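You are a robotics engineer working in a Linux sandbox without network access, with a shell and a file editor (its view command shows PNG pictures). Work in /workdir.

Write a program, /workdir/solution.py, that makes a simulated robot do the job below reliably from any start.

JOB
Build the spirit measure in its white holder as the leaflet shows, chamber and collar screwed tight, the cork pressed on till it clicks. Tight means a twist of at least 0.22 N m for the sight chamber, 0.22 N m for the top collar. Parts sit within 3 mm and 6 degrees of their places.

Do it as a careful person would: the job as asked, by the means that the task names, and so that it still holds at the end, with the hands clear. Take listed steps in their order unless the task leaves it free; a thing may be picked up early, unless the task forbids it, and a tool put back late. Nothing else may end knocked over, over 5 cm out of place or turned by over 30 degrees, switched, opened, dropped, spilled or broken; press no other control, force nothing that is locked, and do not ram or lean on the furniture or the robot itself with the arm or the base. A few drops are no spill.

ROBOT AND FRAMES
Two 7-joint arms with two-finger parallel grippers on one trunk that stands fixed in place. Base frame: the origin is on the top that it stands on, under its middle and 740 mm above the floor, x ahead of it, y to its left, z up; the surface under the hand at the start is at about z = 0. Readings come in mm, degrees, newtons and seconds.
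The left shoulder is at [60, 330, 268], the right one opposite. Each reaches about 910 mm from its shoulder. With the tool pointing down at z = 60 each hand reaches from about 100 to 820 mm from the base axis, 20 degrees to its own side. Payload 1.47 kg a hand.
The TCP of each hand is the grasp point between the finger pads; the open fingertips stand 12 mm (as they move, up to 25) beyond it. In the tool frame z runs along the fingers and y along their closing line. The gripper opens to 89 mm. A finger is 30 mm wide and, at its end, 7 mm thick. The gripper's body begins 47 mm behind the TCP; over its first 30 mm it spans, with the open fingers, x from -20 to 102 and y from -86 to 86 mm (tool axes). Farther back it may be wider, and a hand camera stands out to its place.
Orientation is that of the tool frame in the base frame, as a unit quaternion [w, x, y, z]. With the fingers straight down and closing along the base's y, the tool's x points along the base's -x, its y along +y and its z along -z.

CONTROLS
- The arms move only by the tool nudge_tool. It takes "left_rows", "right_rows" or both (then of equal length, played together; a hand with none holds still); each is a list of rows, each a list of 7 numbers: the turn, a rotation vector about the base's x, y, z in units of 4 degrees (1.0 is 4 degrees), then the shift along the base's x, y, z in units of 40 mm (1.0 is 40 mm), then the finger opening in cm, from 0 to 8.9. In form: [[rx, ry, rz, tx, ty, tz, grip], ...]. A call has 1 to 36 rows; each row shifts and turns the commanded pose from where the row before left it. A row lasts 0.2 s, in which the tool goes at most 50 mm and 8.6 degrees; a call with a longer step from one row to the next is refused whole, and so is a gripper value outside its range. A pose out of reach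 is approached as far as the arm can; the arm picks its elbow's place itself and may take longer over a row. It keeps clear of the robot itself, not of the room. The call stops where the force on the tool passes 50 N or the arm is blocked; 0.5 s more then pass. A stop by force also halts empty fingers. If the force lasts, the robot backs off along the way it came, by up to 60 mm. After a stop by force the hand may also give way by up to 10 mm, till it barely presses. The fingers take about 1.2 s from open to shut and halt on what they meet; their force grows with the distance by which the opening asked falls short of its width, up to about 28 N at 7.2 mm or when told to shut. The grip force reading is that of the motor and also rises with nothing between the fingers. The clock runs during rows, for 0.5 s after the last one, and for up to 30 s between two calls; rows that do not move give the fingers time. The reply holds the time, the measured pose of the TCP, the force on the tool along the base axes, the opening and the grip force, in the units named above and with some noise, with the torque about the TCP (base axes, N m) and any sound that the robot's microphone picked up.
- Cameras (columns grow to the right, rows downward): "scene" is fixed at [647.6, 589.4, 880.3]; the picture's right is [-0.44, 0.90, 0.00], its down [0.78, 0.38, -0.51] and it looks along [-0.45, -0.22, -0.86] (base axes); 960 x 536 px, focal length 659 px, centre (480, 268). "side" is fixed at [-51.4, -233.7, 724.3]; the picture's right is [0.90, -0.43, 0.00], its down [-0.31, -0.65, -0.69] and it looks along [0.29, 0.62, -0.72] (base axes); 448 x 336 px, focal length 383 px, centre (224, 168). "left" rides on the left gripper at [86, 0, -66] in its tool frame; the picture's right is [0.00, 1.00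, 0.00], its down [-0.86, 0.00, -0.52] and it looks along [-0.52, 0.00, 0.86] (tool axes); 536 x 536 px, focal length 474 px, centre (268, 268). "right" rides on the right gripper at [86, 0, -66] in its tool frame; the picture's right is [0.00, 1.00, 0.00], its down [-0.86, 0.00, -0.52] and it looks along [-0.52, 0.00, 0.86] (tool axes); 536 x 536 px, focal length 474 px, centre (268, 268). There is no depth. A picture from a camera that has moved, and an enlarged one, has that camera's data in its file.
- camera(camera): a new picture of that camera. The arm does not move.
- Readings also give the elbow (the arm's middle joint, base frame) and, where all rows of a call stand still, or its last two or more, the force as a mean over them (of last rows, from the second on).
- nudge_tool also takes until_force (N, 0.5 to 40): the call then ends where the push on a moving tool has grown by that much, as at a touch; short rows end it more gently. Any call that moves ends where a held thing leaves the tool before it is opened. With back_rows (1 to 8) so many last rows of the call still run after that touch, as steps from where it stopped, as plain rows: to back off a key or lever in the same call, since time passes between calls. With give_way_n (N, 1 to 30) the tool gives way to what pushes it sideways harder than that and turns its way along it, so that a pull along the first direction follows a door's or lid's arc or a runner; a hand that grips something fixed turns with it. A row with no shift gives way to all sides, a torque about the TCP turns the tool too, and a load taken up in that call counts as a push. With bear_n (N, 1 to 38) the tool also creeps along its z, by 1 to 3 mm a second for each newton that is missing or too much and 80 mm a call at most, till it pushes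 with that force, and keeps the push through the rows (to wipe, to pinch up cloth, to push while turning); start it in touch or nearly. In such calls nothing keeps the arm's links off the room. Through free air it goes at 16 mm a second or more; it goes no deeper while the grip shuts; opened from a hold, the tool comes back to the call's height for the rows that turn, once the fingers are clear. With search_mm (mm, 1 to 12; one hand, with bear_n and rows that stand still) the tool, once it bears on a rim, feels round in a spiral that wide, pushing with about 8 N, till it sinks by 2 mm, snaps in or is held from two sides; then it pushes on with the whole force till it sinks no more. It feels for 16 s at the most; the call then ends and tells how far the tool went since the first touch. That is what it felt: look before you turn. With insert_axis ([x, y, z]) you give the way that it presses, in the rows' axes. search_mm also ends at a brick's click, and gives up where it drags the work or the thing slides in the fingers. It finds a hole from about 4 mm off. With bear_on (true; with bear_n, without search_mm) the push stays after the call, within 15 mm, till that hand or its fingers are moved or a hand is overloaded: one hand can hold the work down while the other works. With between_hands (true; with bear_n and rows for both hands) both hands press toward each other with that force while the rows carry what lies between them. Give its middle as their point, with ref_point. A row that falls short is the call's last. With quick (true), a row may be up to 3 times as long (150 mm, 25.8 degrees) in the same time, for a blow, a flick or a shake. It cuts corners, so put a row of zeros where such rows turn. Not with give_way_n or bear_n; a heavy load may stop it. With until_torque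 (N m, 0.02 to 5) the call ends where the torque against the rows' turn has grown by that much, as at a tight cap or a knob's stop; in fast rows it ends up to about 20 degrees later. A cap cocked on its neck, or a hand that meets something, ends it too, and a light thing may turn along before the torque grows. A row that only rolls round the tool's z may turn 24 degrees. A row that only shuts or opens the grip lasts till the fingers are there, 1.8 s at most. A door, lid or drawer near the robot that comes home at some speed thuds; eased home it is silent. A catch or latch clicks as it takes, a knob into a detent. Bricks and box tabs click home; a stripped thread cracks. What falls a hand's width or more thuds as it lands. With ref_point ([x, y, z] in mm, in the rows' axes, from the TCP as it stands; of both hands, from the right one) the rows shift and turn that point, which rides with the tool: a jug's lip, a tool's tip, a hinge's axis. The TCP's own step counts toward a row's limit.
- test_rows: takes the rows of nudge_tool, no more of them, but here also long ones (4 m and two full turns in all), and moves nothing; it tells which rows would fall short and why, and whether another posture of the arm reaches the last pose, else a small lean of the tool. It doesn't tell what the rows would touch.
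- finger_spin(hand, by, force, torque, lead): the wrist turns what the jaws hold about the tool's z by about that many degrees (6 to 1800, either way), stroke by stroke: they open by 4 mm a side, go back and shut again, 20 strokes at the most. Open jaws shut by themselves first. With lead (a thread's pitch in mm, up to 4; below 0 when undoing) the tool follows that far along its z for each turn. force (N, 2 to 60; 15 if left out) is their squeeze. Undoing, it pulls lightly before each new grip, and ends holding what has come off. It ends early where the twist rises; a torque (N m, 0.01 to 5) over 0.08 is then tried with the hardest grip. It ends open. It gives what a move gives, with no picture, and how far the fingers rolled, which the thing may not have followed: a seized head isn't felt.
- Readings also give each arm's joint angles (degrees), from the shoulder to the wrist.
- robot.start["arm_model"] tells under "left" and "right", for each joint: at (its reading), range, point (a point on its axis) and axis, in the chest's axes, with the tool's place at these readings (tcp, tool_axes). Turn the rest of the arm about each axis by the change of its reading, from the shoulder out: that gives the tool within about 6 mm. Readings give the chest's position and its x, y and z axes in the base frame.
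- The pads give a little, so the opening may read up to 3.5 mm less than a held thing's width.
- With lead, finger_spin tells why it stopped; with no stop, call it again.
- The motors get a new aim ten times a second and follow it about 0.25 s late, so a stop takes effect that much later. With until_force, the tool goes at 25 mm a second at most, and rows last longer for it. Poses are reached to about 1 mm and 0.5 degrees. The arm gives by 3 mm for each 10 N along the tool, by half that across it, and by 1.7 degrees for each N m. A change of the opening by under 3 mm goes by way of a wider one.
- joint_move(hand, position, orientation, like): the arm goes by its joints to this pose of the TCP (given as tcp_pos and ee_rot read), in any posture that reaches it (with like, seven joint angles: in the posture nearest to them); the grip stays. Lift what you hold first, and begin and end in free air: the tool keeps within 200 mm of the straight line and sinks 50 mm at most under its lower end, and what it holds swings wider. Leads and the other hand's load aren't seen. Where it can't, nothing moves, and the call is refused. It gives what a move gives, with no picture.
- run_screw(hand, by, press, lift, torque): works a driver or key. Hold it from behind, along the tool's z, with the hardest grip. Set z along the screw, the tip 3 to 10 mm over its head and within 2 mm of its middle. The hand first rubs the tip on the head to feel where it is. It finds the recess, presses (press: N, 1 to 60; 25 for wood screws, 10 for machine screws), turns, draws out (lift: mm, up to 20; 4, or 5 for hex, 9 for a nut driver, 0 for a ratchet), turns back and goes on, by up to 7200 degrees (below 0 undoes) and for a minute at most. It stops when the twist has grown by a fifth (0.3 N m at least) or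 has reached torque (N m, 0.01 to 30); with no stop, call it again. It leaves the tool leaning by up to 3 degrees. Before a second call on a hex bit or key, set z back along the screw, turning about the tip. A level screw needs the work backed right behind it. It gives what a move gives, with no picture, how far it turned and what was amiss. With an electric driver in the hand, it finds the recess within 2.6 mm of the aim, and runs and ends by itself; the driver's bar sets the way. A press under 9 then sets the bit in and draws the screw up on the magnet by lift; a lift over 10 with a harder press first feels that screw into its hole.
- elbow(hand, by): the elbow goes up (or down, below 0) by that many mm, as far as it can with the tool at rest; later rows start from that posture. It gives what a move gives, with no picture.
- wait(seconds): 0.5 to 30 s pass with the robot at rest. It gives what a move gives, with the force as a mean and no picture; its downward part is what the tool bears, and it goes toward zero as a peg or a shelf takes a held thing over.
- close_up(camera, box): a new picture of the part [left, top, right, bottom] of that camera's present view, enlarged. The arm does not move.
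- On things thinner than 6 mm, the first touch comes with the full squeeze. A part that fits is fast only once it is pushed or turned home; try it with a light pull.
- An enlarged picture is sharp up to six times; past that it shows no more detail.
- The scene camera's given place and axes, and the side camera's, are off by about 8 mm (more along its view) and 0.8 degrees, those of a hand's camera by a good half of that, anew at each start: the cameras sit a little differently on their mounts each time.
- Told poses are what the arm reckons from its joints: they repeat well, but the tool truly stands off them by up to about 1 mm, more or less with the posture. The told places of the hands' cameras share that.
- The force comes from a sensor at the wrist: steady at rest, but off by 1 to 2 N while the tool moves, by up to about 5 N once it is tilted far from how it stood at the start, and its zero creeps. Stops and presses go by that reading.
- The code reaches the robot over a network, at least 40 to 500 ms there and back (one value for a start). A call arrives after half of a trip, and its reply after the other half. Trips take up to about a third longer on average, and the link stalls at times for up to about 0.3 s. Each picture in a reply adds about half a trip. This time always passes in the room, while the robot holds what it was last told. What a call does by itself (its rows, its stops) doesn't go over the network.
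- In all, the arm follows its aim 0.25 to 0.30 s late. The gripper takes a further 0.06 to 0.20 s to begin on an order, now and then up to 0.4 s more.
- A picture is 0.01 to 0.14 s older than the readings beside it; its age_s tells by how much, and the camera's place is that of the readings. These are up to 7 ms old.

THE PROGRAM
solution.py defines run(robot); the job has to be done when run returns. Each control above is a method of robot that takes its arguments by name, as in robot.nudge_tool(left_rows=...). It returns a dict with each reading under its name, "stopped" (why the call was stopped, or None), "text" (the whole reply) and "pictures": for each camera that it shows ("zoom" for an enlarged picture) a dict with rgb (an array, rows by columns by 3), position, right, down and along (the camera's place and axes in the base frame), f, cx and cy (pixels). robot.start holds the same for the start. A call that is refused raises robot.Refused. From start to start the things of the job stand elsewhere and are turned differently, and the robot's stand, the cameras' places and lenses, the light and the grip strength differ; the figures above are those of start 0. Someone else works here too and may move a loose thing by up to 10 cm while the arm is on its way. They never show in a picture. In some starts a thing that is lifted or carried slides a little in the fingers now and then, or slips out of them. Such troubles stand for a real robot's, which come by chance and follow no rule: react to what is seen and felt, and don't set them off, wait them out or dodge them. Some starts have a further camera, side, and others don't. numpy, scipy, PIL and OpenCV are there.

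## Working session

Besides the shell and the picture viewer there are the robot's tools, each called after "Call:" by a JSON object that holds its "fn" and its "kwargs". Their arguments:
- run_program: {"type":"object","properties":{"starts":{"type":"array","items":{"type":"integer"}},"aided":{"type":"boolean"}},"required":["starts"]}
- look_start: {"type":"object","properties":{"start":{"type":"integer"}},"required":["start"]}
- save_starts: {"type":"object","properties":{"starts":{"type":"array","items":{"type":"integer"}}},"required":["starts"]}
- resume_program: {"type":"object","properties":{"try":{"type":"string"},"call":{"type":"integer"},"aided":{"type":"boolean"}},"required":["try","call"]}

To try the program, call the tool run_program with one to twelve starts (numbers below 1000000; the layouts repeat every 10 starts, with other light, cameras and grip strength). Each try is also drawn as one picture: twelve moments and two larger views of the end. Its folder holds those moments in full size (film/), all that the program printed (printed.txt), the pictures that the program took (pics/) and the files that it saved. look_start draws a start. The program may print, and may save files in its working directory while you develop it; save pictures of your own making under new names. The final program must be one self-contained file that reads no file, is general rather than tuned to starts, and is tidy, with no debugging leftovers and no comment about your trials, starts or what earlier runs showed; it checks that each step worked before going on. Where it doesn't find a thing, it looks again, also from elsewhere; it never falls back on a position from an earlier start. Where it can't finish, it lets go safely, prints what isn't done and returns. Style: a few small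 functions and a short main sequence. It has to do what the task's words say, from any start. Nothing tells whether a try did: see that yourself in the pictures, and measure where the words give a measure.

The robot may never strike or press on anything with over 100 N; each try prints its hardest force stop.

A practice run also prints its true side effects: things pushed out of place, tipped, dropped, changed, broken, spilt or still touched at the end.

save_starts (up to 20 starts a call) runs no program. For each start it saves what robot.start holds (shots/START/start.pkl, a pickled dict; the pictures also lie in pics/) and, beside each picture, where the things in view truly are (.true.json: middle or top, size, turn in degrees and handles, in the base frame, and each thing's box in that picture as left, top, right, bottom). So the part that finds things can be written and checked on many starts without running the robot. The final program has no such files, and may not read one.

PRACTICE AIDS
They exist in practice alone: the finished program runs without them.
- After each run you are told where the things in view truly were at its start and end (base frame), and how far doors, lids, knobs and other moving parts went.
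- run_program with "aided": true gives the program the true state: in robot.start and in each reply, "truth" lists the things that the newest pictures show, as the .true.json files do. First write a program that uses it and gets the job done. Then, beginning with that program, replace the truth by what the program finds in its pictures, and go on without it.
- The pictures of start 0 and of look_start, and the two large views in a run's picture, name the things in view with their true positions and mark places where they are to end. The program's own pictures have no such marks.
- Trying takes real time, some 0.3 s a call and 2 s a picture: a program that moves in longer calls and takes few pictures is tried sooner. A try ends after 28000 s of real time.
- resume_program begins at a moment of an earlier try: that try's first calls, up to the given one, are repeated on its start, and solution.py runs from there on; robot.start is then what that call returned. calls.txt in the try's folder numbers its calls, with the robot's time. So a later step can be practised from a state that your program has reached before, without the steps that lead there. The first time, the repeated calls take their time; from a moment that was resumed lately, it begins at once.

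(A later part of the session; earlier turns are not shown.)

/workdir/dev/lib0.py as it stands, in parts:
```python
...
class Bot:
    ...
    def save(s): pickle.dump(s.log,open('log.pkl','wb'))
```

Call:
{"fn": "run_program", "kwargs": {"starts": [1], "aided": true}}

```text
start 1: the program ran to its end; ended at 336 s after 206 calls; force stops 2, the hardest at 72 N; side effects: none; picture: runs/006_start1/film.png
truly, at the start (base frame, mm): valve body middle [99.0, 578.0, 30.0], turned -36.0 degrees; valve spring middle [357.0, 609.0, 13.0], turned -84.0 degrees; plunger middle [362.0, 548.0, 25.0], turned 141.0 degrees; chamber seal middle [214.0, 677.0, 21.0], turned 0.0 degrees; chamber seal middle [214.0, 597.0, 21.0], turned 0.0 degrees; size ring middle [192.0, 466.0, 6.0], turned 9.0 degrees; sight chamber middle [308.0, 305.0, 34.0], turned -45.0 degrees; top collar middle [228.0, 280.0, 27.0], turned 27.0 degrees; bottle cork middle [336.0, 214.0, 13.0], turned -36.0 degrees; shaker leaflet middle [559.0, -130.0, 133.0], turned -90.0 degrees; shaker mat middle [255.0, 85.0, 3.0], turned -90.0 degrees; drying board middle [254.0, 637.0, 16.0], turned -90.0 degrees; small shaker middle [250.0, -103.0, 68.0], turned -90.0 degrees; linen organiser middle [152.0, 960.0, 18.0], turned -180.0 degrees; divider middle [380.0, 795.0, 34.0], turned 180.0 degrees; measure leaflet middle [522.0, 441.0, 133.0], turned -94.0 degrees
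truly, at the end (base frame, mm): valve body middle [99.0, 577.0, 30.0], turned -36.0 degrees; valve spring middle [356.0, 609.0, 13.0], turned -82.0 degrees; plunger middle [362.0, 548.0, 25.0], turned 142.0 degrees; chamber seal middle [214.0, 677.0, 21.0], turned 0.0 degrees; chamber seal middle [346.0, 399.0, 7.0], turned -23.0 degrees; size ring middle [191.0, 466.0, 6.0], turned 9.0 degrees; sight chamber middle [249.0, 270.0, 19.0], turned -57.0 degrees; top collar middle [255.0, 276.0, 65.0], turned 30.0 degrees; bottle cork middle [336.0, 213.0, 13.0], turned -37.0 degrees; drying board middle [254.0, 637.0, 16.0], turned -90.0 degrees; shaker mat middle [255.0, 85.0, 3.0], turned -90.0 degrees; small shaker middle [250.0, -103.0, 68.0], turned -90.0 degrees; divider middle [380.0, 795.0, 34.0], turned 180.0 degrees; divider rest middle [380.0, 795.0, 10.0], turned 180.0 degrees; measure leaflet middle [573.0, 437.0, 133.0], turned -89.0 degrees; linen organiser middle [152.0, 960.0, 18.0], turned -180.0 degrees
 -62.5, 140.0, 140.8, -67.1, 56.8] None cost 4.3
go left [308. 305.  72.] -> [307.4 305.4  71.9] rot err 0.51 None F [-0.9, 0.1, -0.1] gap 20.8 q [108.4, -33.7, -85.3, 147.8, 131.7, -47.3, 61.6] []
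go left [308. 305.  62.] -> [308.4 305.5  61.9] rot err 0.36 None F [-0.5, 0.1, -0.4] gap 20.8 q [111.0, -32.4, -88.0, 148.6, 130.1, -44.9, 63.4] []
jaws 49 48.8 0.0 [-0.6, 0.1, -0.4] None
go left [308. 305. 182.] -> [308.3 304.9 181.9] rot err 0.47 None F [-0.5, 0.1, -0.4] gap 48.8 q [94.8, -40.8, -62.8, 139.7, 141.1, -66.9, 56.2] []
jaws 54 53.6 0.1 [-0.7, 0.1, -0.5] None
jm left [258. 483. 179.] [ 54. -43. -64. 140. 139. -68.  46.] [52.0, -41.2, -63.6, 140.0, 140.5, -66.8, 43.1] None cost 3.6
jm left [ 99. 578. 175.] [ 12. -45. -65. 141. 137. -69.  35.] [11.1, -43.8, -64.7, 140.5, 138.0, -68.2, 32.9] None cost 3.6
go left [ 99. 578.  85.] -> [ 99.3 577.8  84.7] rot err 0.26 None F [-0.5, -0.1, -0.3] gap 53.6 q [20.3, -38.3, -81.2, 147.9, 128.9, -52.3, 38.7] []
go left [ 99. 578.  55.] -> [ 99.4 578.   54.7] rot err 0.26 None F [-0.6, 0.1, -0.2] gap 53.6 q [25.9, -36.4, -88.9, 149.5, 125.0, -46.8, 41.7] []
jaws 33 37.6 12.2 [-0.7, 0.4, 0.2] None
jaws 21 37.6 27.3 [-0.5, 0.1, -0.1] None
go left [ 99. 578. 175.] -> [ 99.4 577.9 174.9] rot err 0.15 None F [-0.9, 0.3, -1.0] gap 37.6 q [10.8, -42.6, -64.6, 140.4, 138.8, -67.5, 32.0] []
jm left [256. 501. 203.] [ 47. -36. -63. 134. 146. -68.  34.] [45.5, -34.6, -62.9, 134.1, 147.0, -67.5, 31.6] None cost 0.4
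jm left [330. 330. 230.] [ 82. -29. -61. 128. 153. -69.  35.] [81.0, -27.6, -60.8, 128.3, 154.1, -68.2, 33.1] None cost 0.4
jm left [551. 445. 249.] [ 65. -28. -65. 132. 111. -16.  39.] [65.0, -27.6, -65.2, 132.6, 110.7, -16.4, 39.6] None cost 1.2
jm refused [ 50. -28. -70. 136.  69.  35.  44.] it found no way there; nothing moved
jm refused [ 34. -28. -75. 140.  26.  87.  50.] it found no way there; nothing moved
jm left [ 99. 578. 175.] [ 12. -45. -65. 141. 137. -69.  35.] [11.4, -44.1, -64.5, 140.7, 137.7, -68.4, 33.4] None cost 3.8
go left [ 99. 578.  65.] -> [ 99.1 578.8  64.8] rot err 0.27 None F [-0.4, 0.1, -0.3] gap 37.6 q [23.6, -36.6, -86.2, 148.9, 126.7, -48.1, 39.8] []
go left [ 99. 578.  55.] -> [ 99.  577.6  55.4] rot err 0.27 None F [-0.7, 0.1, -1.0] gap 37.6 q [25.4, -36.0, -88.6, 149.6, 125.4, -46.3, 41.0] []
jaws 49 48.4 0.0 [-0.5, 0.0, -0.2] None
go left [ 99. 578. 175.] -> [ 99.2 578.3 174.6] rot err 0.15 None F [-0.6, -0.1, -0.5] gap 48.4 q [11.0, -43.0, -64.5, 140.6, 138.2, -67.7, 32.9] []
```

```bash
cd /workdir; grep -v '^go.*None F\|^jm.*None' runs/006_start1/printed.txt | cut -c1-200 | head -80; ls runs/006_start1/pics/*zoom.png | wc -l
```

```text
jaws 89 88.8 0.0 [-0.2, 0.3, -0.2] None
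jaws 89 88.8 0.0 [-0.2, 0.3, 0.1] None
jaws 45 44.4 0.1 [0.1, 0.2, 0.0] None
jaws 0 0.0 20.3 [-0.1, 0.2, 0.1] None
jaws 40 40.0 0.0 [-0.4, 0.2, -0.3] None
jaws 19 20.0 4.1 [-2.7, -2.8, 14.9] None
jaws 14 15.6 4.3 [-2.6, 1.1, 12.1] None
jaws 19 19.2 0.1 [0.0, 0.0, 0.0] None
jaws 13 15.6 5.5 [-0.3, -1.3, 2.4] None
jaws 19 19.2 0.3 [-0.3, 0.1, 0.1] None
jaws 12 15.6 8.5 [-0.5, 1.2, 2.2] None
jaws 19 18.8 0.1 [0.8, -0.8, 2.5] None
jaws 10 15.6 14.9 [-0.1, -0.2, 0.6] None
jaws 19 18.4 0.2 [-0.3, -0.8, 2.5] None
jaws 7 15.6 20.7 [-0.6, 0.0, 0.2] None
jaws 35 34.4 0.0 [-0.1, 0.1, -0.2] None
jaws 31 30.4 0.0 [0.1, 0.1, -0.4] None
jaws 10 18.0 21.3 [-0.2, 0.3, 0.1] None
jaws 0 18.0 21.2 [0.1, 0.2, 0.0] None
jaws 26 25.6 0.1 [0.1, 0.3, 0.2] None
jaws 64 63.6 0.0 [0.2, 0.1, 0.2] None
jaws 43 43.6 2.5 [-1.0, -2.1, 9.5] None
jaws 38 38.8 3.0 [-0.5, -1.3, 11.4] None
jaws 43 42.4 0.1 [-0.1, 0.3, -0.1] None
jaws 37 38.8 4.8 [-0.1, 0.3, 0.3] None
jaws 43 43.2 0.0 [-0.1, 0.3, 0.1] None
jaws 36 38.0 0.1 [-0.4, 0.3, -0.4] None
jaws 43 43.2 0.1 [-0.3, 0.2, -0.1] None
jaws 34 38.8 13.0 [-0.5, 0.0, 2.4] None
jaws 43 42.8 0.0 [-0.1, 0.2, 0.1] None
jaws 31 34.0 7.6 [-0.7, -0.6, 2.5] None
jaws 43 42.8 0.1 [-0.1, 0.1, -0.4] None
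jaws 37 37.2 0.7 [-0.1, 0.2, -0.1] None
jaws 59 58.8 0.1 [-0.2, 0.2, 0.1] None
jaws 69 68.8 0.1 [-0.1, 0.1, -0.2] None
jaws 48 51.2 11.1 [-2.6, -1.9, 27.7] None
jaws 36 43.2 22.7 [-2.2, -1.3, 31.3] None
jm refused [ 50. -28. -70. 136.  69.  35.  44.] it found no way there; nothing moved
jm refused [ 34. -28. -75. 140.  26.  87.  50.] it found no way there; nothing moved
jaws 64 63.6 0.0 [-0.3, 0.3, -0.2] None
jaws 47 46.4 0.1 [-0.4, 0.2, -0.3] None
jaws 26 26.4 3.0 [-1.7, 1.6, 8.2] None
jaws 14 26.0 28.0 [-1.5, 2.5, 9.3] None
jm refused [  37.  -28.  -15.  158.   -9.   50. -150.] it found no way there; nothing moved
jaws 42 42.0 0.0 [-0.6, -0.1, -0.1] None
jaws 37 37.2 0.0 [-0.3, 0.0, -0.4] None
jm refused [ 60. -32. -34. 156.  39.  15. -76.] it found no way there; nothing moved
jm refused [ 75. -35. -39. 152. 155. -59.  55.] it found no way there; nothing moved
jaws 16 16.4 0.0 [-0.5, 0.1, -0.1] None
jaws 4 14.0 22.4 [-0.5, -0.1, 0.1] None
jm refused [ 55. -36. -72. 137.  63.  32.  52.] it found no way there; nothing moved
jm refused [ 37. -34. -77. 141.  22.  85.  55.] it found no way there; nothing moved
jm refused [ 75. -35. -39. 152. 155. -59.  55.] it found no way there; nothing moved
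go left [228. 280.  58.] -> [250.4 282.7  84. ] rot err 3.78 stopped in row 9 (left hand): the force on the tool passed its limit at 72 N (the readings are from after the stop); the commanded pose is 
go left [228. 280.  48.] -> [250.1 278.4  83.9] rot err 3.78 stopped in row 9 (left hand): the force on the tool passed its limit at 59 N (the readings are from after the stop); the commanded pose is 
jaws 32 31.6 0.1 [-0.4, 0.0, -0.4] None
jaws 54 53.6 0.0 [-0.5, 0.2, -0.6] None
jaws 33 32.8 0.0 [-0.4, 0.2, -0.1] None
jaws 21 20.8 0.1 [-0.6, 0.1, 0.0] None
jaws 49 48.8 0.0 [-0.6, 0.1, -0.4] None
jaws 54 53.6 0.1 [-0.7, 0.1, -0.5] None
jaws 33 37.6 12.2 [-0.7, 0.4, 0.2] None
jaws 21 37.6 27.3 [-0.5, 0.1, -0.1] None
jm refused [ 50. -28. -70. 136.  69.  35.  44.] it found no way there; nothing moved
jm refused [ 34. -28. -75. 140.  26.  87.  50.] it found no way there; nothing moved
jaws 49 48.4 0.0 [-0.5, 0.0, -0.2] None
35
```

```bash
cd /workdir; cat > tools/logm.py <<'EOF'
#!/usr/bin/env python3
# logm.py run out cols i0 i1 [r]
import sys,pickle,numpy as np
from PIL import Image,ImageDraw
L=pickle.load(open(sys.argv[1]+'/log.pkl','rb')); cols=int(sys.argv[3]); L=list(enumerate(L))[int(sys.argv[4]):int(sys.argv[5])]
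rows=(len(L)+cols-1)//cols; M=Image.new('RGB',(536*cols,536*rows))
for k,(i,(tag,cam,p,pos,q)) in enumerate(L):
    im=Image.fromarray(p['rgb'])
    if len(sys.argv)>6: im=im.rotate(180)
    ImageDraw.Draw(im).text((3,3),f'{i} {tag} {cam}',fill=(255,255,0)); M.paste(im,((k%cols)*536,(k//cols)*536))
M.save(sys.argv[2])
EOF
chmod +x tools/logm.py; tools/logm.py runs/006_start1 /tmp/a.png 3 0 9 r; tools/logm.py runs/006_start1 /tmp/b.png 3 9 21 r;  tools/logm.py runs/006_start1 /tmp/c.png 4 21 37 r
```

```text
(no output)
```

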